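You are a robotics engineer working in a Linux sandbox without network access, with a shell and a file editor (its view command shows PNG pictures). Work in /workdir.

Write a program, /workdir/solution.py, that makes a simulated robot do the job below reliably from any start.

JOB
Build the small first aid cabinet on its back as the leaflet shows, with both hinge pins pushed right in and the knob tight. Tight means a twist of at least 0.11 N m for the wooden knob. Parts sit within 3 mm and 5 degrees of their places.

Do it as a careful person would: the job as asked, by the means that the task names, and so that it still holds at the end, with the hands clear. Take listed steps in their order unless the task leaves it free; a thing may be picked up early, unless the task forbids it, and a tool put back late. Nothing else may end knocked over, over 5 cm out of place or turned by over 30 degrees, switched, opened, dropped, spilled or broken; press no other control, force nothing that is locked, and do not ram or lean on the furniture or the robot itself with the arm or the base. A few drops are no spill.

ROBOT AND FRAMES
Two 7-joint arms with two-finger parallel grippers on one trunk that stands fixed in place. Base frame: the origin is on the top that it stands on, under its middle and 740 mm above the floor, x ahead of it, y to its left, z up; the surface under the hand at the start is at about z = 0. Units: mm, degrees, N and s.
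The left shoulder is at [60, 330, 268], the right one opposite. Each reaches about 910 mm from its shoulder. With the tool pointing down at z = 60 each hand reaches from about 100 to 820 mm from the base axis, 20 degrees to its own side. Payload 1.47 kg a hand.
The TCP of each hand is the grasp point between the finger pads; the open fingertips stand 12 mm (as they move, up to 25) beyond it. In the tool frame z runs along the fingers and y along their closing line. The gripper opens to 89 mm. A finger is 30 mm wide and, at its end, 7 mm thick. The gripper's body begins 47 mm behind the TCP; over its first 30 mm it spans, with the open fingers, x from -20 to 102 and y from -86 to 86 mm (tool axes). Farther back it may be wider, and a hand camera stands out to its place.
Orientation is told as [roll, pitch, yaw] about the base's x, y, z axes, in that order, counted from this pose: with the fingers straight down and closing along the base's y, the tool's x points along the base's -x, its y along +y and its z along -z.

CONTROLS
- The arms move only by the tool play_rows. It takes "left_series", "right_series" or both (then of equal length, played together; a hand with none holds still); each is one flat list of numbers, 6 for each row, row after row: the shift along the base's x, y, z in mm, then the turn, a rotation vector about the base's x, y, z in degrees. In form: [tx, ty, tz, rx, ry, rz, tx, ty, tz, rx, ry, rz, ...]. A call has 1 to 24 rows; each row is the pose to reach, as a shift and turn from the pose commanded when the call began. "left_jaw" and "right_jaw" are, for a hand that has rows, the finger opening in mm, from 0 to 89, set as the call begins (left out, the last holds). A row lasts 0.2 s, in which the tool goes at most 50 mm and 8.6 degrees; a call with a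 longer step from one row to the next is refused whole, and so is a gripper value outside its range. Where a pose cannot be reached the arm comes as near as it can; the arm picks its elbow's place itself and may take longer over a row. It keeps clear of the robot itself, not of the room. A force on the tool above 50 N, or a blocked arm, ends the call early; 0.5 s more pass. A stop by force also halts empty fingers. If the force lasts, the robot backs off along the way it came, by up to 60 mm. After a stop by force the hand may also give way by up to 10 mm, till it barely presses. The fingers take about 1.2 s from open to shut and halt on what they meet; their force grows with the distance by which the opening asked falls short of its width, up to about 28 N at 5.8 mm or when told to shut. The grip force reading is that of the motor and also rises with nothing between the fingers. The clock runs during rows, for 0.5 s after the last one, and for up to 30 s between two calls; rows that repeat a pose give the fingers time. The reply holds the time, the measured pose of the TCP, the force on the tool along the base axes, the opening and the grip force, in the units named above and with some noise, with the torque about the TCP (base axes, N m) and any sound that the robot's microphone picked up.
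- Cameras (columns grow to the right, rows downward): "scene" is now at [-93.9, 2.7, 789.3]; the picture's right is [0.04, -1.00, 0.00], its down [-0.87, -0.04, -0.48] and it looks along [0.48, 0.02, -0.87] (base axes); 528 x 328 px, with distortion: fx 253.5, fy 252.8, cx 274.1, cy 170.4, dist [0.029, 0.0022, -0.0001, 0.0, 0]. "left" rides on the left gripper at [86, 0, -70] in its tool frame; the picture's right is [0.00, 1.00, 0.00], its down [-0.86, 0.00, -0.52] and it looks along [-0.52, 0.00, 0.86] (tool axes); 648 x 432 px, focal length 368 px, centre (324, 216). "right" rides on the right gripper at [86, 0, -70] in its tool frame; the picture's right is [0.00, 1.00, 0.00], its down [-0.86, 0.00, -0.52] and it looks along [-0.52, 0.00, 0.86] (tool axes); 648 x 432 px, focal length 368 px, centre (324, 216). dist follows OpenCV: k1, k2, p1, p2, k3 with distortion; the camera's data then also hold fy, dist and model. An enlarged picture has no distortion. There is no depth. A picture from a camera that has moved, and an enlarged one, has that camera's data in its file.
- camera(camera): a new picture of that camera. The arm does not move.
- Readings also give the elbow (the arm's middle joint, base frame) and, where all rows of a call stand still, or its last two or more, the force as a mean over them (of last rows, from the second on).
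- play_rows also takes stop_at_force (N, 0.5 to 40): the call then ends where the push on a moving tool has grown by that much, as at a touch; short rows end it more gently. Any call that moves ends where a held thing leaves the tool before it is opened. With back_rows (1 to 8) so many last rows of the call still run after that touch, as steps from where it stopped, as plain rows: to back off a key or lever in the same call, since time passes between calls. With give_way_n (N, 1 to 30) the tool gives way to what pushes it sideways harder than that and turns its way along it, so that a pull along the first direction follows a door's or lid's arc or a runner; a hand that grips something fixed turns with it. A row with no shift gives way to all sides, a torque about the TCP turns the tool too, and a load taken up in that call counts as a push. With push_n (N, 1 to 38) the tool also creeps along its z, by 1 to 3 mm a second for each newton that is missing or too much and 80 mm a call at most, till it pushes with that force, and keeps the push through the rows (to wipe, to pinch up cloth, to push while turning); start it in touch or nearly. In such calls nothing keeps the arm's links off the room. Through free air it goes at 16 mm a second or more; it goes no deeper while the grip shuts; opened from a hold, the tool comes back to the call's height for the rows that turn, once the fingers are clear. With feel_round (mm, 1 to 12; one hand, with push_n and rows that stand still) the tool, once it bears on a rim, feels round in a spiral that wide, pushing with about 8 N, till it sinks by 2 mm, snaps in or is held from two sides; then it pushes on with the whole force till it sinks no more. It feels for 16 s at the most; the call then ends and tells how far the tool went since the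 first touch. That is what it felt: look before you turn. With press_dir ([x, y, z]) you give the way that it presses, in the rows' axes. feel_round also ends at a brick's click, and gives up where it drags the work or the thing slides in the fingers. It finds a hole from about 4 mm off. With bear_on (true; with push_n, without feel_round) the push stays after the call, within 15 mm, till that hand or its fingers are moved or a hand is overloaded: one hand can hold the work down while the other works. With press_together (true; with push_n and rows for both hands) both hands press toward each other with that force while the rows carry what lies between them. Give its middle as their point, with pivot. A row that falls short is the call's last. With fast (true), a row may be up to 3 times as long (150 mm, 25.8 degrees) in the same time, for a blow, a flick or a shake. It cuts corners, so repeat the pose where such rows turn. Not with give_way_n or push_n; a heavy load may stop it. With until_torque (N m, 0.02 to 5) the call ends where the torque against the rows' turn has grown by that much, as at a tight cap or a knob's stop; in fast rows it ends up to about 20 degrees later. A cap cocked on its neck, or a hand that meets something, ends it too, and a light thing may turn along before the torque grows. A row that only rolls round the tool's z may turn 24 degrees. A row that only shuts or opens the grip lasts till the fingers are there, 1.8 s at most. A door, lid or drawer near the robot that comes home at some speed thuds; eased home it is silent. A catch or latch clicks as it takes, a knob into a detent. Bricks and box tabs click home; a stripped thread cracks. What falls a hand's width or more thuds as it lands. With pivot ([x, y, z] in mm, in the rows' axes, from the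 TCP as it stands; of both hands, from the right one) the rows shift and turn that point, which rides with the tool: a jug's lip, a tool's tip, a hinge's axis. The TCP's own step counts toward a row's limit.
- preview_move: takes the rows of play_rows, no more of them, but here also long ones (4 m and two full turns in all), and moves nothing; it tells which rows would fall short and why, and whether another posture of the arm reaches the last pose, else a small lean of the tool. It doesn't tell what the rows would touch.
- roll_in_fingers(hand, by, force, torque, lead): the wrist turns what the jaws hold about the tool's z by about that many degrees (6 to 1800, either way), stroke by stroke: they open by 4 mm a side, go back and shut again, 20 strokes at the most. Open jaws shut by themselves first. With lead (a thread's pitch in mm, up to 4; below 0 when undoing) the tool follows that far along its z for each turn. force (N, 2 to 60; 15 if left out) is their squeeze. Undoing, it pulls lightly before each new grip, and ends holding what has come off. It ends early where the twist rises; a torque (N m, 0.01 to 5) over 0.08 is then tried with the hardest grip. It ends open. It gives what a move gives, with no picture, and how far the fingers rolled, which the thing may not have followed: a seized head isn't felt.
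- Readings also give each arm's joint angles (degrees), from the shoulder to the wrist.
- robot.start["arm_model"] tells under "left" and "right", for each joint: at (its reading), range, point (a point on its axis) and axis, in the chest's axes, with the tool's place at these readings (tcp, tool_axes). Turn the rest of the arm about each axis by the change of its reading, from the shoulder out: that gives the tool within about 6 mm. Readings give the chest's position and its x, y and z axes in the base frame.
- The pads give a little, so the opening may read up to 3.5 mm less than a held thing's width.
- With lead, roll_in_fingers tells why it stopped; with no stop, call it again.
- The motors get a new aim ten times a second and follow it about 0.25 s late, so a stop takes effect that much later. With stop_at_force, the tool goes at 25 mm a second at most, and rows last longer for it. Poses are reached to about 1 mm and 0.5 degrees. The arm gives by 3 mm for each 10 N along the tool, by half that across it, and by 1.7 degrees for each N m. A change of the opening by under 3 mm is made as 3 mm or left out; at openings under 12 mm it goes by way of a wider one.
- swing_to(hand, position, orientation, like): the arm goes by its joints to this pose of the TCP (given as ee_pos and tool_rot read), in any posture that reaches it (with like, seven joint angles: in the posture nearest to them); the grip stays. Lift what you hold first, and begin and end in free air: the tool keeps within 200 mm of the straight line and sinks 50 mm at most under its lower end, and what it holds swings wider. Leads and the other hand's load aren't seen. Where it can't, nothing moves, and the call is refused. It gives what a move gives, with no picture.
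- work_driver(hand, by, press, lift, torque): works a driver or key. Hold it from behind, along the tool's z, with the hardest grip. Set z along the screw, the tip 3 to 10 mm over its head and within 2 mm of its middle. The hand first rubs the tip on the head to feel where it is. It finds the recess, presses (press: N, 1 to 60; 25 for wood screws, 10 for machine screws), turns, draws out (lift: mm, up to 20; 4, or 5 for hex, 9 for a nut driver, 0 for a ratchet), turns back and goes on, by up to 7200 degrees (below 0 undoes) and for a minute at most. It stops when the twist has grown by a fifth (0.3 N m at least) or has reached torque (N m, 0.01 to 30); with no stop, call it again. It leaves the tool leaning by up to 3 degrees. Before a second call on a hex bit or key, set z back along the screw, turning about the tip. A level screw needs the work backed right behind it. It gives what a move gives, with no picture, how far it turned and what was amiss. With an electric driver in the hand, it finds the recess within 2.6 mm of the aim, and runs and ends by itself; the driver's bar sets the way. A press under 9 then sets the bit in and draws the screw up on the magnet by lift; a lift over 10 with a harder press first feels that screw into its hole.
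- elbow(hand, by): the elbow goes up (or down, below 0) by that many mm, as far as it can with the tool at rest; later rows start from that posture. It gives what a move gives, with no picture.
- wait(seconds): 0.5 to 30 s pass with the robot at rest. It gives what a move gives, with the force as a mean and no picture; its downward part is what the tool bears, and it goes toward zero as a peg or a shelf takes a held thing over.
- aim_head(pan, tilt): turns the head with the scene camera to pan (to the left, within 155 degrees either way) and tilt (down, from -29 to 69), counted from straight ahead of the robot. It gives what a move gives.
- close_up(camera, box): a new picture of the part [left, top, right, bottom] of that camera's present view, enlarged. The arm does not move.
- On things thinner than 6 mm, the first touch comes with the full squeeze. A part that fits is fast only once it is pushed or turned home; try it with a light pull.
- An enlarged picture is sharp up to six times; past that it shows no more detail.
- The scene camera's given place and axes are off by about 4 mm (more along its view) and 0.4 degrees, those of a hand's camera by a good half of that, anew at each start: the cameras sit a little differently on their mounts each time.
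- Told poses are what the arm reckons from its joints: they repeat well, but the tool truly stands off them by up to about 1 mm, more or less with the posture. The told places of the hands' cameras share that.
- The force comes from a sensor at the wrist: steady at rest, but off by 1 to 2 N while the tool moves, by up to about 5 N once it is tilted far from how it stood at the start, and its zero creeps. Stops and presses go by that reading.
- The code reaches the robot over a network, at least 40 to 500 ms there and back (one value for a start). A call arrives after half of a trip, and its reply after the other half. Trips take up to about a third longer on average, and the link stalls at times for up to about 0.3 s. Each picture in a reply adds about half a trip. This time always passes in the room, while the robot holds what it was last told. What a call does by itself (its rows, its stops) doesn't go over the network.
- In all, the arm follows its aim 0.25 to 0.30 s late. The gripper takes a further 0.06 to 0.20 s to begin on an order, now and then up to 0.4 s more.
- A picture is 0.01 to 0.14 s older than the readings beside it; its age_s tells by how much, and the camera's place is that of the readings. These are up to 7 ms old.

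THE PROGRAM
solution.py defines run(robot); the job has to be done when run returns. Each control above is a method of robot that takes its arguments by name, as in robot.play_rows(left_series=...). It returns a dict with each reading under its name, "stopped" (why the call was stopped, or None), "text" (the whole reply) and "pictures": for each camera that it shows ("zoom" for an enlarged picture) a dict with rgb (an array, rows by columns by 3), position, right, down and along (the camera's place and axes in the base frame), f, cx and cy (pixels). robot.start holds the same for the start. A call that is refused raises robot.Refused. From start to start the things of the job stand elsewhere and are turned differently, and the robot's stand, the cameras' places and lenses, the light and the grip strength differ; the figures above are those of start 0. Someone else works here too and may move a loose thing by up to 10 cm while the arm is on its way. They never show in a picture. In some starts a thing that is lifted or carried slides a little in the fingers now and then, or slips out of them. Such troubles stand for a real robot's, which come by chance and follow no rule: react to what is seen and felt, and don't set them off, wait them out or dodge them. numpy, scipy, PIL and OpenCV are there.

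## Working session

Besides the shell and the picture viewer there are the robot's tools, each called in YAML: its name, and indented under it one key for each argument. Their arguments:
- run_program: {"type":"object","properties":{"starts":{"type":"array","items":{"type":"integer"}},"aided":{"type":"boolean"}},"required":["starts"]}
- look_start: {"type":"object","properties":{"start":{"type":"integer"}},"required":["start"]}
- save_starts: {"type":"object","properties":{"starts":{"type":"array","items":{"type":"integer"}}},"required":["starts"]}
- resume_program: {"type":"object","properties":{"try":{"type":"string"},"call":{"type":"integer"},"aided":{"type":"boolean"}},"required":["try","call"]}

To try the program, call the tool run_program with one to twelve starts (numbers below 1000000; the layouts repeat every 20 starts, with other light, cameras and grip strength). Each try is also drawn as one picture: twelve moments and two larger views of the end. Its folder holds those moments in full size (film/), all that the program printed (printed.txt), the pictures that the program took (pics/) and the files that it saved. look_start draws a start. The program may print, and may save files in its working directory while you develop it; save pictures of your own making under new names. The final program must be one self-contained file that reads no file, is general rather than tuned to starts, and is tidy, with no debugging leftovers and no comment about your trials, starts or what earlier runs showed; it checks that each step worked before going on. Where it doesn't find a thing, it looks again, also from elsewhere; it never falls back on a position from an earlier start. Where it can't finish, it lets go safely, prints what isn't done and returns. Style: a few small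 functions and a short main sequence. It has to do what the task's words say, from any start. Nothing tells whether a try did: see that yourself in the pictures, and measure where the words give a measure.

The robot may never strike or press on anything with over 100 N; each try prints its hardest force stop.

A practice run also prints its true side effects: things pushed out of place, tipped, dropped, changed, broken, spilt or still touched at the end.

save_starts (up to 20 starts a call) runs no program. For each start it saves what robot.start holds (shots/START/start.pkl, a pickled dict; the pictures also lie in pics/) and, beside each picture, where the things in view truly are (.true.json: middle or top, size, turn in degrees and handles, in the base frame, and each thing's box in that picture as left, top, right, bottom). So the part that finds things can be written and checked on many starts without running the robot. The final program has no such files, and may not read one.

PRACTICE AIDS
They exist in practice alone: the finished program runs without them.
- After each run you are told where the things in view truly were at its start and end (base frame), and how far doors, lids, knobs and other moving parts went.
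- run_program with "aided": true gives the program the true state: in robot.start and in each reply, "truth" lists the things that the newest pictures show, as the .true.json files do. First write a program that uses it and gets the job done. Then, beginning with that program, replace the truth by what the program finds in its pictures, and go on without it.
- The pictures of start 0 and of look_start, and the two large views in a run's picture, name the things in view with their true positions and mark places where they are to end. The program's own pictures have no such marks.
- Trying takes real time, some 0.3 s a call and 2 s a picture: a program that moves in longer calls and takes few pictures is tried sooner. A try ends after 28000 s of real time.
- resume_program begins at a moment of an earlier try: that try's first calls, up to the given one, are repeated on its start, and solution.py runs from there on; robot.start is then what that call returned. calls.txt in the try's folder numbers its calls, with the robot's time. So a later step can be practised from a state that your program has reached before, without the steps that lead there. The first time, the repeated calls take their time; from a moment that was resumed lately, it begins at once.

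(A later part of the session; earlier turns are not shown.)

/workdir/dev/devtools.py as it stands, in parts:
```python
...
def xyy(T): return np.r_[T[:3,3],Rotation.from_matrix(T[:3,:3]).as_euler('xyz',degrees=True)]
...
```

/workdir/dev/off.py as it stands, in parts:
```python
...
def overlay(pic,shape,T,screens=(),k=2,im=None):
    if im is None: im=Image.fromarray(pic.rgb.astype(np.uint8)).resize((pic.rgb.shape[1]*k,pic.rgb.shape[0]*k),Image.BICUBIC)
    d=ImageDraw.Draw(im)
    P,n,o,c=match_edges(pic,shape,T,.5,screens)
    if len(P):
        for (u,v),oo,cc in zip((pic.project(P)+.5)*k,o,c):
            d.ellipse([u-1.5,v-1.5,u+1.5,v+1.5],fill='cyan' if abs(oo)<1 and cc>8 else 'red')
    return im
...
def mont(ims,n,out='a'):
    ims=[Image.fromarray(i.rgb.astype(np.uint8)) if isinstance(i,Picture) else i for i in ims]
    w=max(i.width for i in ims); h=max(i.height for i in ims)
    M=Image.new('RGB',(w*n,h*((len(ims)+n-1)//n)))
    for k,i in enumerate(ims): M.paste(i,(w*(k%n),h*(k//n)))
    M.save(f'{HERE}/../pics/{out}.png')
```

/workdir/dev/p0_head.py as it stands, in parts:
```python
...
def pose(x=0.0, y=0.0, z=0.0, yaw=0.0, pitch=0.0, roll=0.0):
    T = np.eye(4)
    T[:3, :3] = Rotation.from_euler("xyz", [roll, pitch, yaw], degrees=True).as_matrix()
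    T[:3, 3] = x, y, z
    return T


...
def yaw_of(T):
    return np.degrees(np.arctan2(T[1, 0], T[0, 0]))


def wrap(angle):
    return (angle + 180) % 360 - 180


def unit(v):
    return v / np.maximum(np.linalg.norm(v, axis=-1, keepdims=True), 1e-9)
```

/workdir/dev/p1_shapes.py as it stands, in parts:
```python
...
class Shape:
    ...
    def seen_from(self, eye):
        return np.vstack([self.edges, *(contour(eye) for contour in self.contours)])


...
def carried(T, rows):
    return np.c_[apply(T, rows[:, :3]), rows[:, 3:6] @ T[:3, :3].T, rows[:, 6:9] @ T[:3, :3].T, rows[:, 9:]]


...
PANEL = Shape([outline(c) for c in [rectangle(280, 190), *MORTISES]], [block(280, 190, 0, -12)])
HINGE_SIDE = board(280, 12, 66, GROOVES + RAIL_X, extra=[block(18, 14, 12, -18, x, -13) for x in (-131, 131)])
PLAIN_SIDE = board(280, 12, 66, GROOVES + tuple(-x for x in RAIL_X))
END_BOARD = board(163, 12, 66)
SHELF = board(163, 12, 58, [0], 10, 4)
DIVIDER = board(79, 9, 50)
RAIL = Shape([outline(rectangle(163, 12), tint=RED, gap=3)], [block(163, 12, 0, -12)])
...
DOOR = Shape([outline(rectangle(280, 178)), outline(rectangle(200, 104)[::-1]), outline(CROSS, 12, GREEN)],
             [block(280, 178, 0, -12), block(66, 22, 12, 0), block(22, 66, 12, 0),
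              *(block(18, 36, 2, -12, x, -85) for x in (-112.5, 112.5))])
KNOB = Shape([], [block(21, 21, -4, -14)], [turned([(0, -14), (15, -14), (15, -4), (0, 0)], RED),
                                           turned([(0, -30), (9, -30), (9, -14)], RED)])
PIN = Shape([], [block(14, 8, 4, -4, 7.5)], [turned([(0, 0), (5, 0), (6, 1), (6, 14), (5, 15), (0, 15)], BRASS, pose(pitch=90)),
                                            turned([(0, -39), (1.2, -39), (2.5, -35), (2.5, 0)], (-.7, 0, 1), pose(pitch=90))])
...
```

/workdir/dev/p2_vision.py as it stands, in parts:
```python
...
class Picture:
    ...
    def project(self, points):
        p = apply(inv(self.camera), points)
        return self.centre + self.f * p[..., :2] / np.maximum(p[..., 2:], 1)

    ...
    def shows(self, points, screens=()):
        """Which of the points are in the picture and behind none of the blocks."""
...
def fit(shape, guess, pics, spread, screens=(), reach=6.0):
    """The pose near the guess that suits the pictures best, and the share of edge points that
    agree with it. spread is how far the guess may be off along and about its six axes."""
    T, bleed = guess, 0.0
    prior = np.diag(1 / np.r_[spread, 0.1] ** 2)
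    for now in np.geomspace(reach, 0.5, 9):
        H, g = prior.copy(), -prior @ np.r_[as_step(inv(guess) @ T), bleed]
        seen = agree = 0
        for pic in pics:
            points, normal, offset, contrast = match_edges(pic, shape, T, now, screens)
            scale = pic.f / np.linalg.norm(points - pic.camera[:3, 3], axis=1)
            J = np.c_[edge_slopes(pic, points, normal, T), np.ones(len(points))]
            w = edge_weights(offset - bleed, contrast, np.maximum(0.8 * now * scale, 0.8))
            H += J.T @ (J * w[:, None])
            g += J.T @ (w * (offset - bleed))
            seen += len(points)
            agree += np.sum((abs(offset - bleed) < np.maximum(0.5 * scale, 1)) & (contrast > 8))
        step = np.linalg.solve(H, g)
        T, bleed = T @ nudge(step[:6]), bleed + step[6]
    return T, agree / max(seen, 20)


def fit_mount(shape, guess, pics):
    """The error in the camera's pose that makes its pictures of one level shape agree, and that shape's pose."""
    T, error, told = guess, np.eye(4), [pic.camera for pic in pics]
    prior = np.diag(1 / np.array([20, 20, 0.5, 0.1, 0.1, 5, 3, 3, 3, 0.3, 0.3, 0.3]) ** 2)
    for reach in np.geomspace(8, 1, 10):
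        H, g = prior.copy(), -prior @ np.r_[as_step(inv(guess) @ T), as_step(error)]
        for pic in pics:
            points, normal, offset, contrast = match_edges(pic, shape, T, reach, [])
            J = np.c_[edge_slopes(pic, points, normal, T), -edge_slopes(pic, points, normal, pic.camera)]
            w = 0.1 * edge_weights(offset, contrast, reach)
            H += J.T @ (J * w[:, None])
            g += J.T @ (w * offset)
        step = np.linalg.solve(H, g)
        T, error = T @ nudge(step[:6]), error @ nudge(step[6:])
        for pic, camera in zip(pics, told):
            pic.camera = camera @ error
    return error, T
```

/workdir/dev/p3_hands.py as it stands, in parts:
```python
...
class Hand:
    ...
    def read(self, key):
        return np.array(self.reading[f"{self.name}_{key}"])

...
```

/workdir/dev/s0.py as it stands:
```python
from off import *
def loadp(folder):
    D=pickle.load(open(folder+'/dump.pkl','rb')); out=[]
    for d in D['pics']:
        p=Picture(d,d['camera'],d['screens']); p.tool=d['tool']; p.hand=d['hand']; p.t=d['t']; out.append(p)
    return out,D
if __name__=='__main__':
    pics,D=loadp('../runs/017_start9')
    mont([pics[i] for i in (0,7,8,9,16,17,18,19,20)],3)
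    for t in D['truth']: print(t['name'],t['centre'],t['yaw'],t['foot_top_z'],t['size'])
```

View /workdir/pics/a.png

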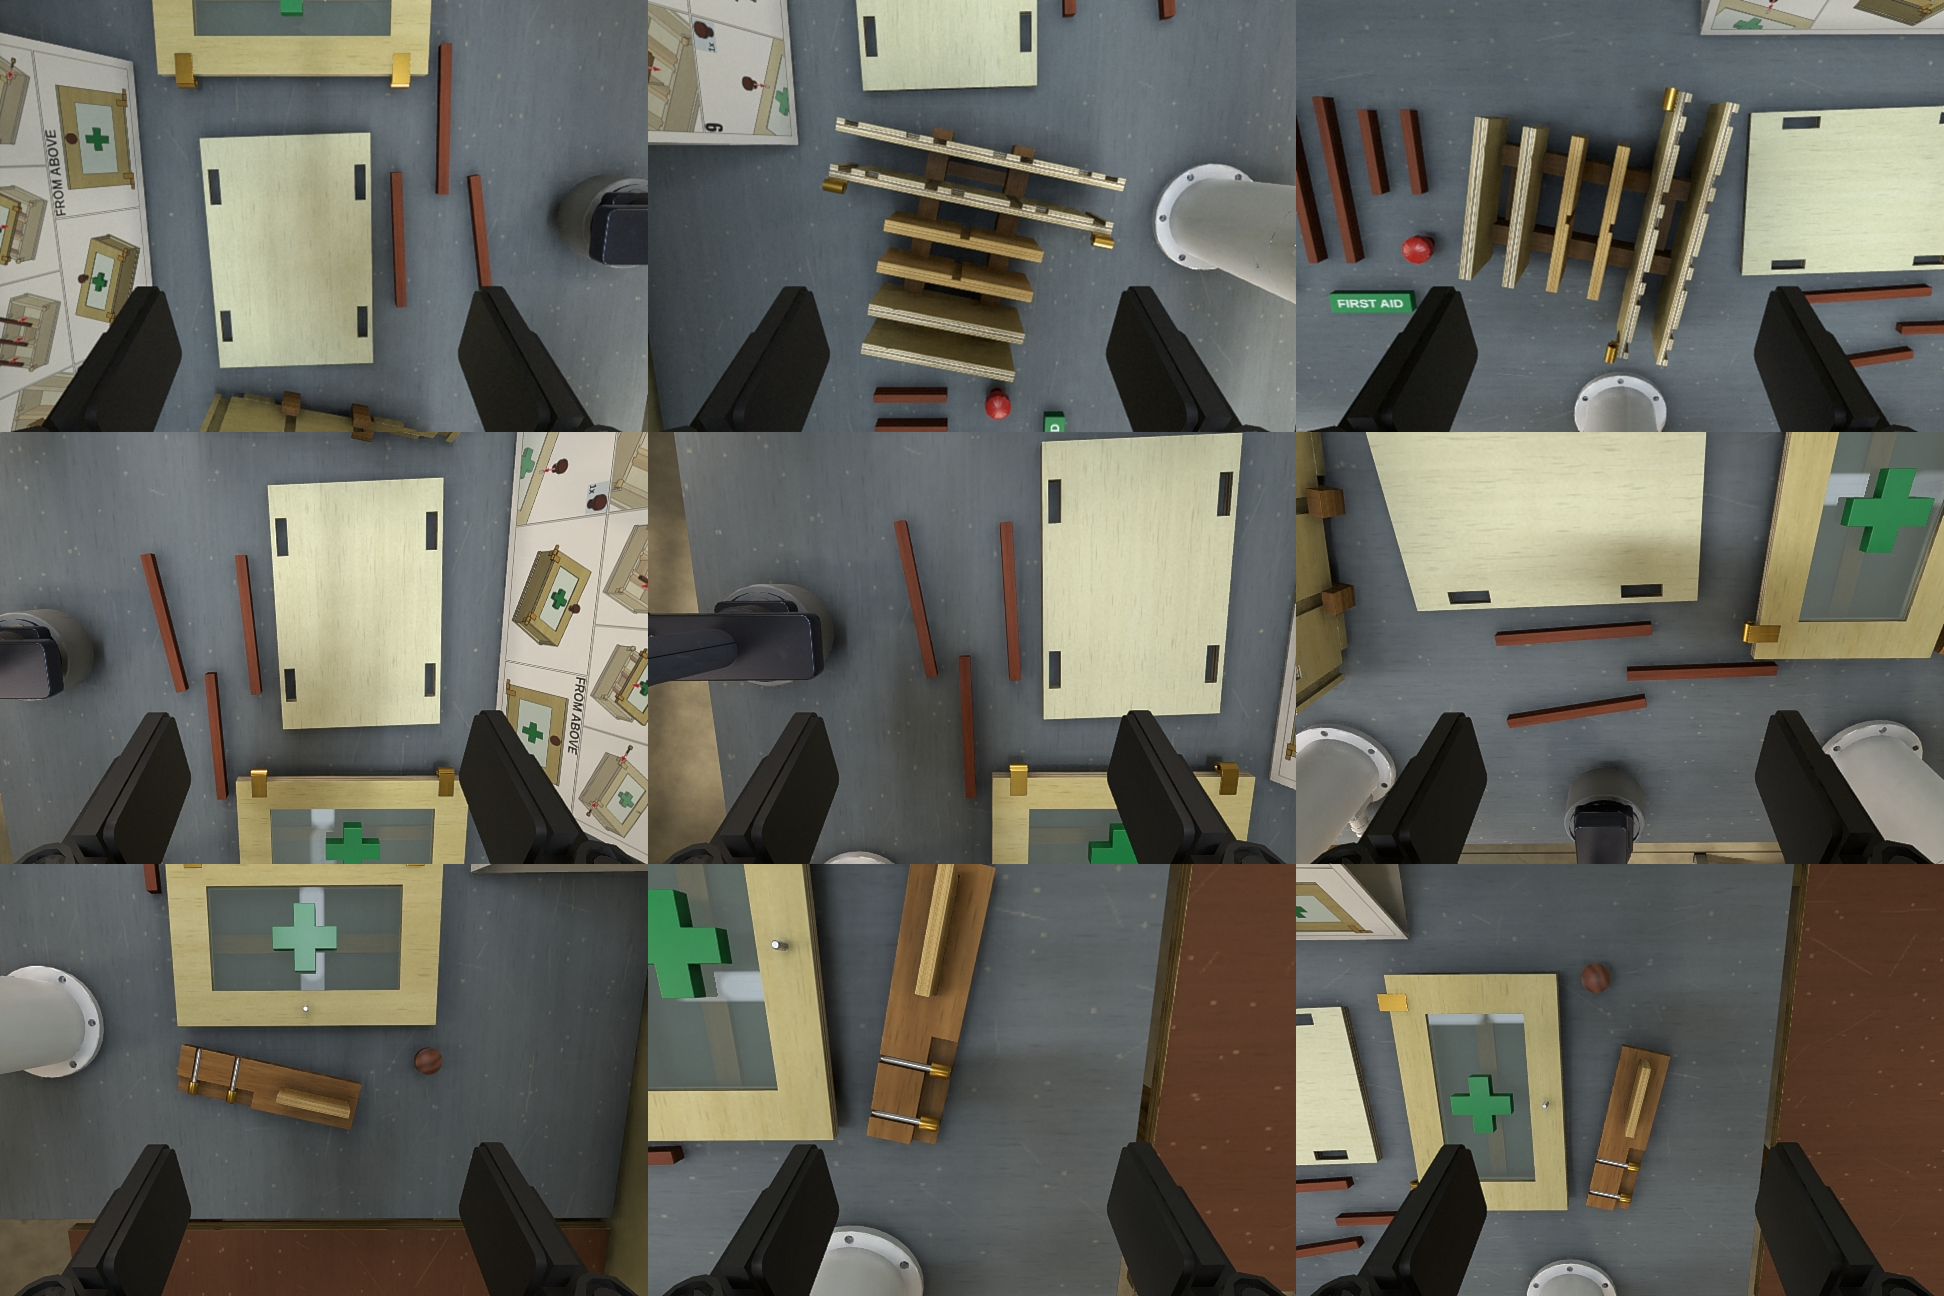

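```bash
cd /workdir; cat dev/t2.py; echo ------; cat dev/t3.py; ls runs; cat tab.py; python3 tab.py 2>/dev/null | head -80
```

```text
def calibrate(hand, panel):
    pics=[]
    for yaw,tilt,x,y,d in [(45,5,-60,0,340),(45,25,70,30,300),(130,15,0,60,280),(180,25,-70,0,300),(180,10,70,-20,330),(260,20,0,-50,300)]:
        hand.move(hand.viewpoint(apply(panel,(x*hand.side,y,0)),d,yaw*hand.side,tilt),settle=2)
        pics.append(hand.look())
    error,panel=fit_mount(PANEL,panel,pics)
    hand.mount=hand.mount@error
    print('cal',hand.name,as_step(error),xyy(panel),xyy(hand.mount))
    return panel
def travel(h,goal,z=200):
    up=h.aim.copy(); up[2,3]=max(z,up[2,3]); h.move(up,settle=0)
    over=goal.copy(); over[2,3]=max(z,over[2,3]); h.move(over,settle=0)
    h.move(goal,settle=2)
def level(T): return pose(*T[:3,3],yaw_of(T))
def run(robot):
    L,R=Hand(robot,'left'),Hand(robot,'right')
    panel=truth(robot,'cabinet back panel')[0]
    R.move(pose(330,-420,300,-90))
    panel=calibrate(L,panel)
    hs=truth(robot,'hinge side')[0]@pose(0,7,-12); ps=truth(robot,'plain side')[0]
    ends=[T@pose(yaw=-90) for T in truth(robot,'end board')]; sh=[T@pose(yaw=-90) for T in truth(robot,'grooved shelf')]
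    jobs=[(HINGE_SIDE,hs,pose(0,-83,66),11,0),(PLAIN_SIDE,ps,pose(0,83,66,180),11,0),(END_BOARD,ends[0],pose(126,0,66,-90),66,0),(END_BOARD,ends[1],pose(-126,0,66,-90),66,0),(SHELF,sh[0],pose(-42,0,58,-90),66,0),(SHELF,sh[1],pose(42,0,58,90),66,180)]
    built=[(PANEL,np.eye(4))]; rng=np.random.default_rng(0)
    for shape,T,place,depth,turn in jobs:
        g=pose(0,0,2,turn)
        travel(L,T@g@pose(0,0,50)); L.grip(26)
        T,s=fit(shape,T,[L.look()],[3,3,.3,.2,.1,1.5],reach=4); print('PART',xyy(T),s)
        L.move(level(T)@g,stop_at_force=8)
        L.grip(0); st(L,'shut')
        rel=inv(L.now())@T; print('rel',xyy(rel)); r=xyy(rel); rel=pose(r[0],0,r[2],round(r[5]/180)*180,r[4])
        L.look()
        L.move(pose(z=40)@L.aim,stride=10)
        travel(L,panel@place@pose(z=depth+30)@inv(rel))
        pic=L.look(); held=[(L.now()@rel,shape.blocks)]
        panel,s=fit(joined(built),panel,[pic],[3,3,.2,.05,.05,1],held,reach=3); print('cab',pic.n,xyy(panel),s)
        target=panel@place
        if depth>20:
            pts=[]
            for shp,pl in built[1:3]:
                S,s=fit(shp,panel@pl,[pic],[.4,.4,.1,.05,.02,.2],held+[(panel,joined(built).blocks)],reach=1); print('   side',as_step(inv(panel@pl)@S),s)
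        goal=level(target)@inv(rel)
        for k in range(14):
            off=pose(*(rng.normal(0,.5,2) if k>3 else (0,0)))
            L.move(pose(z=depth+3)@goal@off,settle=1)
            e0=as_step(inv(target)@L.now()@rel)
            stop=L.move(pose(z=depth-4)@goal@off,stride=1.5,stop_at_force=3)
            e=as_step(inv(target)@L.now()@rel)
            print('   peck',e0[:2],e-[0,0,depth,0,0,0],'STOP' if stop else 'in  ',L.read('contact_force'),L.read('ft_torque'))
            if k>9 and not stop: break
        else:
            L.move(pose(z=depth+1)@goal); L.play([L.aim]*2,push_n=8,feel_round=3); print(L.reading['text'][-400:]); print(as_step(inv(target)@L.now()@rel))
        stop=L.move(pose(z=-2)@goal,stride=5,stop_at_force=10); st(L,'seat'); print(as_step(inv(target)@L.now()@rel))
        L.grip(26); L.move(pose(z=60)@L.aim,settle=2)
        built.append((shape,place))
        pic=L.look(); panel,s=fit(joined(built),panel,[pic],[3,3,.2,.05,.05,1],reach=3); print('cab after',pic.n,xyy(panel),s)
        S,s=fit(shape,panel@place,[pic],[1,1,.3,.05,.1,.5],[(panel,joined(built).blocks)],reach=1.5); print('   placed',as_step(inv(panel@place)@S),s)
    travel(L,L.viewpoint(panel[:3,3],330,180)); L.look()
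    dump(panel=panel)
------
MOUNTS=dict(left=from_xyy([-86.23,0.93,72.31,148.9,-0.06,89.9]).tolist(),right=from_xyy([-86.4,-2.74,71.39,148.99,-0.09,90.08]).tolist())
def run(robot):
    L,R=wake(robot,MOUNTS)
    panel=pose(387.95,39.85,12,-91.35)
    built=list(BUILT)
    rel=pose(-.46,0,-2); place=pose(0,0,50)
    pic=R.look()
    panel,s=fit(joined(built),panel,[pic],[3,3,.2,.05,.05,1],[(R.now()@rel,DIVIDER.blocks)],reach=3); print('cab',pic.n,xyy(panel),s)
    insert(R,rel,panel@place,58)
    R.grip(26); R.move(pose(z=80)@R.aim,settle=2); built.append((DIVIDER,place)); R.look()
    rails=truths(robot,'guard rail')
    for T,x in zip(rails,(68,-16,-100)):
        T=T@pose(yaw=-90); g=pose(12,0,14.5)@pose(-24)
        travel(R,T@g@pose(0,0,80)); R.grip(26)
        T,s=fit(RAIL,T,[R.look()],[3,3,.3,.2,.1,1.5],reach=4); print('RAIL',xyy(T),s)
        R.move(level(T)@g,stop_at_force=8); R.grip(0); st(R,'shut')
        r=xyy(inv(R.now())@T); print(r); rel=pose(r[0],0,r[2],round(r[5]/180)*180,r[4])
        R.look(); place=pose(x,0,66,-90)
        travel(R,panel@place@pose(z=12+30)@inv(rel)); pic=R.look()
        panel,s=fit(joined(built),panel,[pic],[3,3,.2,.05,.05,1],[(R.now()@rel,RAIL.blocks)],reach=3); print('cab',pic.n,xyy(panel),s)
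        insert(R,rel,panel@place,12)
        R.grip(20); R.move(pose(z=80)@R.aim,settle=2); built.append((RAIL,place)); R.look()
    travel(R,R.viewpoint(panel[:3,3],350,-90)); pic=R.look()
    panel,s=fit(joined(built),panel,[pic],[3,3,.2,.05,.05,1],reach=3); print('cab',pic.n,xyy(panel),s)
    T=truths(robot,'glazed cabinet door')[0]@pose(0,7,-12)
    travel(R,R.viewpoint(T[:3,3],280,-180)); R.grip(80); pic=R.look()
    T,s=fit(DOOR,T,[pic],[3,3,.3,.2,.1,1.5],reach=4); print('DOOR',xyy(T),s)
    g=pose(0,0,19)
    travel(R,T@g@pose(z=40)); R.look()
    R.move(level(T)@g,stop_at_force=8); st(R,'down'); R.grip(0); st(R,'shut'); R.look()
    r=xyy(inv(R.now())@T); print(r); rel=pose(r[0],0,r[2],round(r[5]/180)*180,r[4])
    R.move(pose(z=30)@R.aim,stride=8,settle=3); st(R,'lifted'); R.look()
    place=pose(0,0,78)
    travel(R,panel@place@pose(z=30)@inv(rel),z=170); pic=R.look(); st(R,'hover')
    D,s=fit(DOOR,R.now()@rel,[pic],[3,1,3,1,2,1],reach=3); print('held',xyy(inv(R.now())@D),s)
    insert(R,rel,panel@place,12,force=12)
    R.grip(80); R.move(pose(z=80)@R.aim,settle=2)
    travel(R,R.viewpoint(apply(panel,(0,-20,78)),280,-180)); pic=R.look()
    D,s=fit(DOOR,panel@place,[pic],[3,3,.3,.2,.1,1.5],reach=4); print('DOOR',xyy(inv(panel)@D),s)
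    dump(panel=panel)
002_start1
003_start0
004_start0
005_start0
006_start0
007_start0
008_start0
009_start0
010_start0
011_start0
012_start0
013_start0
014_start0
015_start0
016_start0
017_start13
017_start17
017_start19
017_start2
017_start4
017_start6
017_start9
import json,collections
allt=collections.defaultdict(list)
for s in range(20):
    seen={}
    for c in ['scene','left','right']:
        for t in json.load(open(f'shots/{s}/pics/000_{c}.true.json'))['things']:
            seen[(t['name'],tuple(t['centre']))]=t
    for t in seen.values():
        allt[t['name']].append((s,t))
for n,l in allt.items():
    print(n, set(tuple(t['size']) for s,t in l), set(tuple(t['foot_top_z']) for s,t in l), set(k for s,t in l for k in t))
    print('   '+'; '.join(f"{s}:{t['centre'][0]:.0f},{t['centre'][1]:.0f},{t['yaw']:.0f}" for s,t in l))
cabinet back panel {(280.0, 190.0, 12.0)} {(0.0, 12.0)} {'yaw', 'box', 'tilt', 'name', 'size', 'centre', 'foot_top_z'}
   0:387,39,-91; 1:404,-43,-89; 2:400,5,-96; 3:373,38,-94; 4:381,-75,-92; 5:384,-8,-90; 6:399,51,-81; 7:394,38,-86; 8:372,39,-90; 9:367,45,-88; 10:385,20,-90; 11:386,-49,-95; 12:387,22,-86; 13:405,-68,-97; 14:367,15,-89; 15:381,24,-92; 16:392,34,-96; 17:385,-55,-93; 18:379,19,-94; 19:316,-19,-90
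hinge side {(280.0, 26.0, 89.0)} {(2.0, 91.0)} {'yaw', 'tilt', 'name', 'size', 'centre', 'foot_top_z'}
   0:363,278,-169; 1:305,206,166; 2:321,252,-176; 3:284,301,169; 4:295,208,163; 5:356,246,179; 6:398,303,-180; 7:363,300,-166; 8:354,293,-166; 9:339,307,168; 10:365,252,180; 11:337,201,-167; 12:336,304,170; 13:303,207,164; 14:379,295,173; 15:299,302,-166; 16:334,290,-174; 17:273,192,170; 18:380,281,163; 19:258,239,-172
plain side {(280.0, 12.0, 77.0)} {(2.0, 79.0)} {'yaw', 'box', 'tilt', 'name', 'size', 'centre', 'foot_top_z'}
   0:372,228,-169; 1:293,157,166; 2:324,201,-176; 3:275,251,169; 4:280,160,163; 5:355,195,179; 6:398,252,-180; 7:375,251,-166; 8:366,244,-166; 9:328,257,168; 10:365,201,180; 11:348,152,-167; 12:327,254,170; 13:289,158,164; 14:373,245,173; 15:311,253,-166; 16:339,240,-174; 17:264,142,170; 18:364,233,163; 19:265,188,-172
end board {(12.0, 163.0, 66.0)} {(13.0, 79.0)} {'yaw', 'tilt', 'name', 'size', 'centre', 'foot_top_z'}
   0:331,444,-79; 0:339,401,-79; 1:346,370,-104; 1:336,327,-104; 2:310,421,-86; 2:313,377,-86; 3:315,468,-101; 3:307,424,-101; 4:345,370,-107; 4:332,328,-107; 5:360,415,-91; 5:359,371,-91; 6:397,472,-90; 6:397,428,-90; 7:322,464,-76; 7:333,422,-76; 8:313,457,-76; 8:323,414,-76; 9:373,472,-102; 9:364,429,-102; 10:366,421,-90; 10:365,377,-90; 11:300,367,-77; 11:310,324,-77; 12:366,471,-100; 12:358,427,-100; 13:351,369,-106; 13:339,327,-106; 14:398,463,-97; 14:393,420,-97; 15:259,467,-76; 15:270,424,-76; 16:317,459,-84; 16:321,415,-84; 17:302,358,-100; 17:295,315,-100; 18:430,442,-107; 18:417,400,-107; 19:234,406,-82; 19:240,363,-82
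grooved shelf {(12.0, 163.0, 58.0)} {(13.0, 71.0)} {'yaw', 'tilt', 'name', 'size', 'centre', 'foot_top_z'}
   0:348,358,-79; 0:356,314,-79; 1:325,285,-104; 1:314,242,-104; 2:316,333,-86; 2:318,289,-86; 3:299,381,-101; 3:291,338,-101; 4:319,286,-107; 4:306,244,-107; 5:358,327,-91; 5:357,283,-91; 6:397,384,-90; 6:397,340,-90; 7:343,379,-76; 7:354,336,-76; 8:334,372,-76; 8:345,329,-76; 9:355,386,-102; 9:346,343,-102; 10:365,333,-90; 10:365,289,-90; 11:319,281,-77; 11:329,238,-77; 12:350,384,-100; 12:343,341,-100; 13:326,285,-106; 13:314,242,-106; 14:388,376,-97; 14:383,332,-97; 15:280,381,-76; 15:290,339,-76; 16:326,371,-84; 16:330,327,-84; 17:287,272,-100; 17:280,228,-100; 18:404,359,-107; 18:391,317,-107; 19:246,319,-82; 19:253,275,-82
divider {(79.0, 9.0, 50.0)} {(5.0, 55.0)} {'yaw', 'box', 'tilt', 'name', 'size', 'centre', 'foot_top_z'}
   0:341,-396,6; 1:329,-496,13; 2:286,-448,21; 3:361,-428,5; 4:303,-513,-3; 5:360,-489,-13; 6:355,-398,13; 7:350,-406,3; 8:374,-434,0; 9:367,-418,-13; 10:355,-451,-28; 11:241,-483,12; 12:344,-404,14; 13:347,-571,-35; 14:313,-399,4; 15:318,-431,-7; 16:323,-438,0; 17:261,-555,-35; 18:321,-445,-21; 19:320,-449,-5
guard rail {(12.0, 163.0, 12.0)} {(0.0, 12.0)} {'yaw', 'tilt', 'name', 'size', 'centre', 'foot_top_z'}
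   0:178,117,-2; 0:135,-24,-3; 0:265,73,-1; 1:149,13,-9; 1:154,-185,-1; 1:263,-50,12; 2:160,69,13; 2:177,-116,-21; 2:233,75,-3; 3:144,46,16; 3:200,-75,0; 3:239,-36,3; 4:145,-48,-9; 4:188,-230,-2; 4:224,-59,-1; 5:150,-1,7; 5:200,-125,0; 5:244,-39,7; 6:177,169,11; 6:186,-141,-4; 6:222,-31,1; 7:189,130,5; 7:158,-83,17; 7:231,46,5; 8:131,41,18; 8:192,-95,6; 8:211,90,-7; 9:141,31,10; 9:193,-109,2; 9:239,28,4; 10:191,158,-6; 10:156,-40,22; 10:224,-36,-4; 11:191,9,19; 11:162,-207,-18; 11:250,-52,1; 12:165,119,-30; 12:197,-58,0; 12:239,48,-4; 13:130,-51,-18; 13:196,-194,-2; 13:223,0,-13; 14:179,126,13; 14:158,-70,16; 14:230,29,-4; 15:178,103,17; 15:150,-81,-9; 15:242,36,9; 16:132,8,-15; 16:193,-103,5; 16:240,72,4; 17:141,-16,-15; 17:174,-205,-9; 17:218,-15,7; 18:162,142,19; 18:170,-32,21; 18:245,36,0; 19:99,63,5; 19:126,-178,3; 19:170,-52,9
glazed cabinet door {(280.0, 192.0, 24.0)} {(18.0, 42.0)} {'yaw', 'box', 'tilt', 'name', 'size', 'centre', 'foot_top_z'}
   0:360,-238,180; 1:367,-316,-178; 2:371,-275,179; 3:367,-247,-176; 4:367,-344,-179; 5:362,-273,-180; 6:374,-243,-178; 7:360,-238,180; 8:365,-249,177; 9:360,-238,180; 10:360,-238,180; 11:366,-327,178; 12:360,-238,180; 13:374,-338,179; 14:360,-238,180; 15:360,-238,180; 16:373,-250,180; 17:366,-323,-179; 18:360,-238,180; 19:313,-276,179
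hinge pin {(54.0, 12.0, 12.0)} {(7.0, 19.0)} {'yaw', 'tilt', 'name', 'size', 'centre', 'foot_top_z'}
   0:202,-409,-84; 0:247,-405,-84; 1:236,-517,-77; 5:223,-457,-103; 5:267,-468,-103; 6:218,-429,-77; 6:262,-419,-77; 7:211,-413,-87; 7:255,-411,-87; 8:234,-434,-90; 8:279,-434,-90; 10:231,-386,-118; 12:209,-438,-76; 12:252,-427,-76; 14:218,-406,-86; 15:224,-419,-97; 16:228,-438,-90; 18:190,-396,-111; 18:232,-412,-111; 19:225,-440,-95
wooden knob {(30.0, 30.0, 30.0)} {(0.0, 30.0)} {'yaw', 'box', 'tilt', 'name', 'size', 'centre', 'foot_top_z'}
   0:587,-291,-122; 1:495,-521,-89; 2:385,-442,-107; 3:505,-426,-114; 4:593,-488,-67; 5:503,-420,-102; 6:486,-386,-99; 7:575,-392,-127; 8:547,-395,-52; 9:496,-375,-109; 10:577,-288,-128; 11:365,-497,-84; 12:443,-435,-120; 13:547,-500,-105; 14:539,-319,-88; 15:538,-359,-100; 16:432,-385,-77; 17:514,-501,-74; 18:503,-407,-52; 19:497,-360,-109
board stand {(256.0, 112.0, 30.0)} {(0.0, 30.0)} {'yaw', 'box', 'tilt', 'name', 'size', 'centre', 'foot_top_z'}
   0:352,336,-79; 1:320,263,-104; 2:317,311,-86; 3:295,360,-101; 4:312,265,-107; 5:357,305,-91; 7:349,358,-76; 9:351,365,-102; 10:365,311,-90; 11:324,259,-77; 12:346,362,-100; 13:320,263,-106; 14:385,354,-97; 15:285,360,-76; 16:328,349,-84; 17:283,250,-100
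door rest {(244.0, 130.0, 18.0)} {(0.0, 18.0)} {'yaw', 'box', 'tilt', 'name', 'size', 'centre', 'foot_top_z'}
   1:367,-323,2; 2:371,-282,-1; 3:368,-254,4; 4:367,-350,1; 11:366,-334,-2; 13:374,-344,-1; 14:360,-245,0; 15:360,-245,0; 17:366,-329,1; 19:312,-283,-1
leaflet {(420.0, 193.0, 265.0)} {(0.0, 265.0)} {'yaw', 'box', 'tilt', 'name', 'size', 'centre', 'foot_top_z'}
   2:632,-15,-90; 4:629,-80,-90; 6:629,20,-90; 9:633,37,-90; 10:622,19,-90; 11:629,-80,-90; 13:629,-80,-90; 16:629,20,-90; 17:624,-84,-89; 18:619,-20,-90; 19:579,-30,-90
pin block {(56.0, 210.0, 16.0)} {(0.0, 16.0)} {'yaw', 'tilt', 'name', 'size', 'centre', 'foot_top_z'}
   3:306,-433,-85
red knob {(32.0, 32.0, 31.0)} {(0.0, 31.0)} {'yaw', 'tilt', 'name', 'size', 'centre', 'foot_top_z'}
   8:305,565,-90
short glazing bead {(11.0, 92.0, 17.0)} {(0.0, 17.0)} {'yaw', 'tilt', 'name', 'size', 'centre', 'foot_top_z'}
   9:415,560,-90
```

```bash
cd /workdir/dev; python3 - <<'E'
s=open('p2_vision.py').read()
s=s.replace('''    """The pose near the guess that suits the pictures best, and the share of edge points that
    agree with it. spread is how far the guess may be off along and about its six axes."""''','''    """The pose near the guess that suits the pictures best, and the share of the lengthwise or of the
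    crosswise edges that agree with it. spread is how far the guess may be off along and about its axes."""''')
s=s.replace("        seen = agree = 0\n","        seen, agree = np.zeros(2), np.zeros(2)\n")
s=s.replace('''            seen += len(points)
            agree += np.sum((abs(offset - bleed) < np.maximum(0.5 * scale, 1)) & (contrast > 8))
''','''            facing = unit(J[:, :2]) ** 2
            seen += facing.sum(0)
            agree += facing[(abs(offset - bleed) < np.maximum(0.6 * scale, 1)) & (contrast > 8)].sum(0)
''')
s=s.replace("    return T, agree / max(seen, 20)\n","    return T, np.min(agree / (seen + 1))\n")
s=s.replace('''def fit_mount(''','''def search(shape, height, pic, count=8, cell=2.0, span=300):
    """Level poses at a given height where a picture shows outlines like the shape's."""
    eye, along = pic.camera[:3, 3], pic.camera[:3, 2]
    middle = eye + along * (height - eye[2]) / along[2]
    steps = np.arange(-span, span, cell)
    grid = middle + np.stack([*np.meshgrid(steps, steps), np.zeros((len(steps),) * 2)], -1)
    colours = pic.colours(pic.project(grid))
    shown = pic.shows(grid.reshape(-1, 3)).reshape(grid.shape[:2])
    rows = shape.seen_from(np.array([0, 0, 400.0]))
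    rows = rows[abs(rows[:, 2]) < 5]
    facing = unit(rows[:, 6:8]) ** 2
    weights = facing @ facing.sum(0) ** -0.7
    answers = {}
    for tint in set(map(tuple, rows[:, 9:])):
        slope = np.stack([cv2.Scharr(colours @ np.float32(tint), -1, *d) / 16 for d in ((1, 0), (0, 1))], -1)
        size = np.linalg.norm(slope, axis=-1)
        for k in range(24):
            answer = np.clip(-unit(slope) @ pose(yaw=15 * k)[:2, 0], 0, 1) ** 6 * size / (size + 20) * shown
            answers[tint, k] = np.pad(cv2.blur(answer.astype(np.float32), (2, 2)), 100)
    best, best_yaw = np.zeros((2, *shown.shape), np.float32)
    for yaw in np.arange(0, 360, np.clip(np.degrees(1.5 * cell / abs(rows[:, 0]).max()), 1.5, 15)):
        total = np.zeros_like(best)
        for row, weight in zip(carried(pose(yaw=yaw), rows), weights):
            j, i = np.round(row[:2] / cell).astype(int) + 100
            answer = answers[tuple(row[9:]), round(np.degrees(np.arctan2(row[7], row[6])) / 15) % 24]
            cv2.scaleAdd(answer[i:i + len(steps), j:j + len(steps)], weight, total, total)
        best_yaw[total > best] = yaw
        best = np.maximum(best, total)
    peaks = np.argwhere(best == cv2.dilate(best, np.ones((13, 13))))
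    return [pose(*grid[i, j], best_yaw[i, j]) for i, j in sorted(peaks, key=lambda p: -best[p[0], p[1]])[:count]]


def fit_mount(''')
open('p2_vision.py','w').write(s)
E
cat > s1.py <<'E'
from s0 import *
import time
KINDS={'cabinet back panel':(PANEL,12,np.eye(4),(0,9)),'hinge side':(HINGE_SIDE,79,pose(0,7,-12),(7,8)),'plain side':(PLAIN_SIDE,79,np.eye(4),(7,8)),
'end board':(END_BOARD,79,pose(yaw=-90),(7,8)),'grooved shelf':(SHELF,71,pose(yaw=-90),(7,8)),'divider':(DIVIDER,55,np.eye(4),(18,20)),'guard rail':(RAIL,12,pose(yaw=-90),(16,17)),
'glazed cabinet door':(DOOR,30,pose(0,7,-12),(18,20)),'wooden knob':(KNOB,30,np.eye(4),(18,20)),'hinge pin':(PIN,13,pose(12,0,-6),(18,19,20))}
names=sys.argv[1].split(',') if len(sys.argv)>1 else KINDS
for name in KINDS:
  if not any(n in name for n in names): continue
  shape,z,off,views=KINDS[name]; print(name)
  for folder in sorted(glob.glob('../runs/017_*')):
    pics,D=loadp(folder)
    TT=[pose(*t['centre'][:2],t['foot_top_z'][1],t['yaw'])@off for t in D['truth'] if t['name']==name]
    for v in views:
        t0=time.time(); c=search(shape,z,pics[v]); t1=time.time()
        res=[]
        for k,G in enumerate(c):
            T,s=max((fit(shape,G@pose(yaw=f),[pics[v]],[4,4,.3,.1,.05,2],reach=4) for f in (0,180)),key=lambda r:r[1])
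            e=min(TT,key=lambda U:np.linalg.norm(U[:3,3]-T[:3,3])); d=np.linalg.norm(e[:2,3]-T[:2,3]); dy=wrap(yaw_of(T)-yaw_of(e))
            res.append((s,k,d,dy))
        res.sort(reverse=True)
        print('  ',folder[-2:],v,f'{t1-t0:.1f} {time.time()-t1:.1f}',' '.join(f"[{k} {s:.2f} {d:.1f} {dy:.0f}]" if d<8 else f'({s:.2f})' for s,k,d,dy in res[:5]))
E
python3 s1.py panel,side,end,shelf
```

```text
cabinet back panel
   13 0 1.8 0.3 [0 0.99 2.2 0] (0.35) (0.29) (0.27) (0.26)
   13 9 1.7 0.3 [0 0.99 3.3 -0] (0.32) (0.29) (0.28) (0.23)
   17 0 1.8 0.3 [0 0.99 2.8 1] (0.29) (0.27) (0.27) (0.24)
   17 9 1.8 0.3 [0 0.86 1.4 -180] (0.35) (0.33) (0.28) (0.27)
   19 0 1.7 0.3 [0 0.99 0.5 0] (0.50) (0.35) (0.25) (0.24)
   19 9 1.7 0.3 [0 0.99 5.6 1] (0.24) (0.23) (0.23) (0.23)
   t2 0 1.7 0.3 [0 0.53 2.4 -0] (0.26) (0.25) (0.22) (0.14)
   t2 9 1.7 0.3 [0 0.99 1.0 180] (0.30) (0.29) (0.28) (0.24)
   t4 0 1.7 0.3 [0 0.84 5.5 0] (0.28) (0.28) (0.25) (0.25)
   t4 9 1.7 0.3 [0 0.99 1.8 -0] (0.26) (0.23) (0.22) (0.20)
   t6 0 1.8 0.3 [0 0.99 2.0 1] (0.36) (0.29) (0.23) (0.22)
   t6 9 1.8 0.3 [0 0.95 7.9 0] (0.28) (0.28) (0.24) (0.22)
   t9 0 1.8 0.3 [0 0.99 2.2 180] (0.31) (0.24) (0.23) (0.23)
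   t9 9 1.9 0.3 [0 0.99 2.4 0] (0.34) (0.33) (0.26) (0.26)
hinge side
   13 7 1.3 0.2 [0 0.87 0.7 -0] (0.87) (0.79) (0.69) (0.65)
   13 8 1.3 0.2 [0 0.92 0.3 -0] (0.76) (0.69) (0.64) (0.52)
   17 7 1.2 0.2 [0 0.95 1.4 0] (0.88) (0.79) (0.69) (0.66)
   17 8 1.2 0.2 [0 0.95 1.3 0] (0.39) (0.38) (0.35) (0.31)
   19 7 1.2 0.2 [0 0.94 0.5 0] (0.81) (0.70) (0.68) (0.68)
   19 8 1.2 0.2 [0 0.91 0.6 0] (0.76) (0.74) (0.54) (0.52)
   t2 7 1.2 0.2 [0 0.91 0.6 -1] (0.70) (0.65) (0.65) (0.59)
   t2 8 1.2 0.2 [0 0.85 0.9 -1] (0.69) (0.69) (0.67) (0.64)
   t4 7 1.2 0.2 [0 0.97 0.6 -0] (0.88) (0.78) (0.73) (0.70)
   t4 8 1.2 0.2 [0 0.95 1.0 -0] (0.86) (0.81) (0.71) (0.70)
   t6 7 1.2 0.2 [0 0.85 0.5 0] (0.68) (0.65) (0.65) (0.58)
   t6 8 1.2 0.2 [0 0.90 0.5 0] (0.83) (0.69) (0.66) (0.59)
   t9 7 1.2 0.2 [0 0.87 0.2 0] (0.76) (0.68) (0.68) (0.64)
   t9 8 1.2 0.2 [0 0.85 0.2 0] (0.80) (0.77) (0.69) (0.65)
plain side
   13 7 1.2 0.2 [0 0.87 0.7 -0] (0.78) (0.73) (0.68) (0.68)
   13 8 1.2 0.2 [3 0.90 0.1 -0] (0.68) (0.68) (0.65) (0.56)
   17 7 1.2 0.2 [0 0.94 1.2 0] (0.73) (0.70) (0.70) (0.67)
   17 8 1.2 0.2 (0.81) (0.63) (0.52) (0.41) (0.35)
   19 7 1.2 0.2 [0 0.95 0.9 0] (0.73) (0.70) (0.68) (0.68)
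   19 8 1.2 0.2 [5 0.96 0.2 0] (0.84) (0.70) (0.70) (0.65)
   t2 7 1.2 0.2 [0 0.90 0.6 -1] (0.70) (0.68) (0.65) (0.54)
   t2 8 1.2 0.2 [0 0.90 0.7 -0] (0.68) (0.68) (0.68) (0.63)
   t4 7 1.2 0.2 [0 0.92 0.7 -0] (0.84) (0.81) (0.76) (0.62)
   t4 8 1.2 0.2 [0 0.89 1.3 -0] (0.79) (0.73) (0.70) (0.68)
   t6 7 1.2 0.2 [0 0.92 0.7 0] (0.70) (0.65) (0.65) (0.54)
   t6 8 1.2 0.2 [0 0.89 0.7 0] (0.83) (0.81) (0.68) (0.68)
   t9 7 1.2 0.2 [0 0.92 0.4 0] (0.76) (0.73) (0.68) (0.57)
   t9 8 1.2 0.2 [0 0.87 0.3 0] (0.70) (0.70) (0.69) (0.64)
end board
   13 7 0.5 0.1 [2 0.89 0.8 180] [0 0.89 0.9 180] (0.67) (0.67) (0.56)
   13 8 0.5 0.1 [1 0.89 0.5 180] [0 0.89 0.2 180] (0.67) (0.67) (0.44)
   17 7 0.5 0.1 [2 0.89 1.4 -180] [1 0.89 1.8 -180] (0.67) (0.56) (0.44)
   17 8 0.5 0.1 [2 0.89 1.5 -180] [1 0.89 1.9 0] (0.56) (0.56) (0.44)
   19 7 0.5 0.1 [1 0.89 0.5 -180] (0.67) (0.56) (0.56) (0.44)
   19 8 0.5 0.1 [1 0.89 1.0 -180] (0.80) [3 0.67 0.9 -180] (0.67) (0.56)
   t2 7 0.5 0.2 [1 0.89 0.4 -0] [0 0.89 0.2 -0] (0.56) (0.44) (0.44)
   t2 8 0.5 0.2 [1 0.89 0.3 -0] [0 0.89 0.5 -0] (0.56) (0.44) (0.44)
   t4 7 0.5 0.1 [3 0.89 0.2 -0] [1 0.89 0.3 -0] (0.85) (0.56) (0.56)
   t4 8 0.5 0.1 [2 0.89 0.6 -0] [1 0.89 0.7 -0] (0.75) (0.67) (0.67)
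   t6 7 0.5 0.1 [0 0.89 0.8 0] [2 0.88 0.6 -180] (0.56) (0.44) (0.44)
   t6 8 0.5 0.1 [1 0.89 0.5 -180] [0 0.89 0.9 0] (0.44) (0.44) (0.44)
   t9 7 0.5 0.1 [1 0.89 0.7 -180] [0 0.89 0.8 -180] (0.67) (0.56) (0.44)
   t9 8 0.5 0.1 [0 0.89 0.6 -180] [3 0.83 0.7 -180] (0.78) (0.56) (0.56)
grooved shelf
   13 7 0.5 0.2 [1 0.92 1.3 -0] [0 0.92 0.5 -0] (0.77) (0.73) (0.69)
   13 8 0.5 0.1 [1 0.92 0.3 -0] [0 0.92 0.5 -0] (0.69) (0.69) (0.69)
   17 7 0.5 0.1 [1 0.92 2.1 0] [0 0.92 1.4 0] (0.69) (0.69) (0.54)
   17 8 0.6 0.1 [1 0.92 2.1 0] [0 0.92 1.4 0] (0.54) (0.46) (0.46)
   19 7 0.5 0.2 [1 0.92 1.3 0] [0 0.92 0.7 0] (0.62) (0.54) (0.54)
   19 8 0.5 0.1 [0 0.92 0.8 0] (0.69) [1 0.69 0.3 0] (0.62) (0.62)
   t2 7 0.5 0.1 [1 0.92 0.5 -1] [0 0.92 0.5 -1] (0.46) (0.38) (0.38)
   t2 8 0.5 0.1 [1 0.92 0.8 -1] [0 0.92 0.1 -0] (0.54) (0.46) (0.38)
   t4 7 0.5 0.1 [1 0.92 0.4 -0] [0 0.92 0.3 -0] (0.77) (0.69) (0.69)
   t4 8 0.5 0.1 [1 0.92 0.9 -0] [0 0.92 1.0 -0] (0.85) (0.77) (0.69)
   t6 7 0.5 0.1 [1 0.92 0.9 0] [0 0.92 1.1 0] (0.38) (0.38) (0.38)
   t6 8 0.5 0.1 [1 0.92 1.3 0] [0 0.92 1.0 0] (0.69) (0.54) (0.46)
   t9 7 0.5 0.1 [1 0.92 0.5 0] [0 0.92 0.7 0] (0.69) (0.62) (0.54)
   t9 8 0.5 0.1 [1 0.92 0.6 0] [0 0.92 0.5 0] (0.62) (0.60) (0.54)
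```

```bash
cd /workdir/dev; cat > s2.py <<'E'
from s0 import *
ims=[]
for folder,v,shape,z in [('017_start13',7,HINGE_SIDE,79),('017_start4',7,END_BOARD,79),('017_start4',8,SHELF,71),('017_start17',8,PLAIN_SIDE,79)]:
    pics,D=loadp('../runs/'+folder); pic=pics[v]
    res=[max((fit(shape,G@pose(yaw=f),[pic],[4,4,.3,.1,.05,2],reach=4) for f in (0,180)),key=lambda r:r[1]) for G in search(shape,z,pic)]
    res.sort(key=lambda r:-r[1]); print([round(s,2) for T,s in res],[xyy(T) for T,s in res[:4]])
    im=None
    for T,s in res[:3]: im=overlay(pic,shape,T,k=3,im=im)
    ims.append(im.crop((450,150,1500,1150)))
mont(ims,2)
E
python3 s2.py
```

```text
[np.float64(0.87), np.float64(0.87), np.float64(0.79), np.float64(0.69), np.float64(0.65), np.float64(0.62), np.float64(0.54), np.float64(0.51)] [array([301.2 , 200.91,  78.99,   0.  ,  -0.  , 163.62]), array([313.74, 151.35,  79.01,  -0.  ,  -0.  , 163.63]), array([288.75, 158.68,  78.98,  -0.  ,   0.  , 163.65]), array([233.12, 175.  ,  79.02,  -0.  ,  -0.  , 163.65])]
[np.float64(0.89), np.float64(0.89), np.float64(0.85), np.float64(0.56), np.float64(0.56), np.float64(0.56), np.float64(0.56), np.float64(0.44)] [array([331.82, 327.76,  79.  ,   0.  ,  -0.  , 162.68]), array([344.99, 369.78,  78.99,   0.  ,  -0.  , 162.69]), array([223.54, 177.07,  79.  ,  -0.  ,  -0.  , 162.71]), array([307.85, 243.57,  78.97,  -0.  ,   0.  , 162.67])]
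[np.float64(0.92), np.float64(0.92), np.float64(0.85), np.float64(0.77), np.float64(0.69), np.float64(0.62), np.float64(0.54), np.float64(0.38)] [array([305.06, 243.72,  71.01,  -0.  ,  -0.  , 162.73]), array([318.15, 285.83,  71.01,  -0.  ,  -0.  , 162.71]), array([327.45, 328.12,  71.02,  -0.  ,   0.  , -17.26]), array([248.23, 211.04,  71.  ,  -0.  ,  -0.  , -17.25])]
[np.float64(0.81), np.float64(0.63), np.float64(0.52), np.float64(0.41), np.float64(0.35), np.float64(0.27), np.float64(0.24), np.float64(0.19)] [array([270.57, 185.56,  79.05,   0.  ,  -0.  , 170.25]), array([327.86, 175.7 ,  79.02,   0.  ,  -0.  , 170.22]), array([244.99, 189.96,  79.05,   0.  ,  -0.  , 170.25]), array([235.53, 325.57,  79.01,   0.  ,   0.  ,  -9.82])]
```

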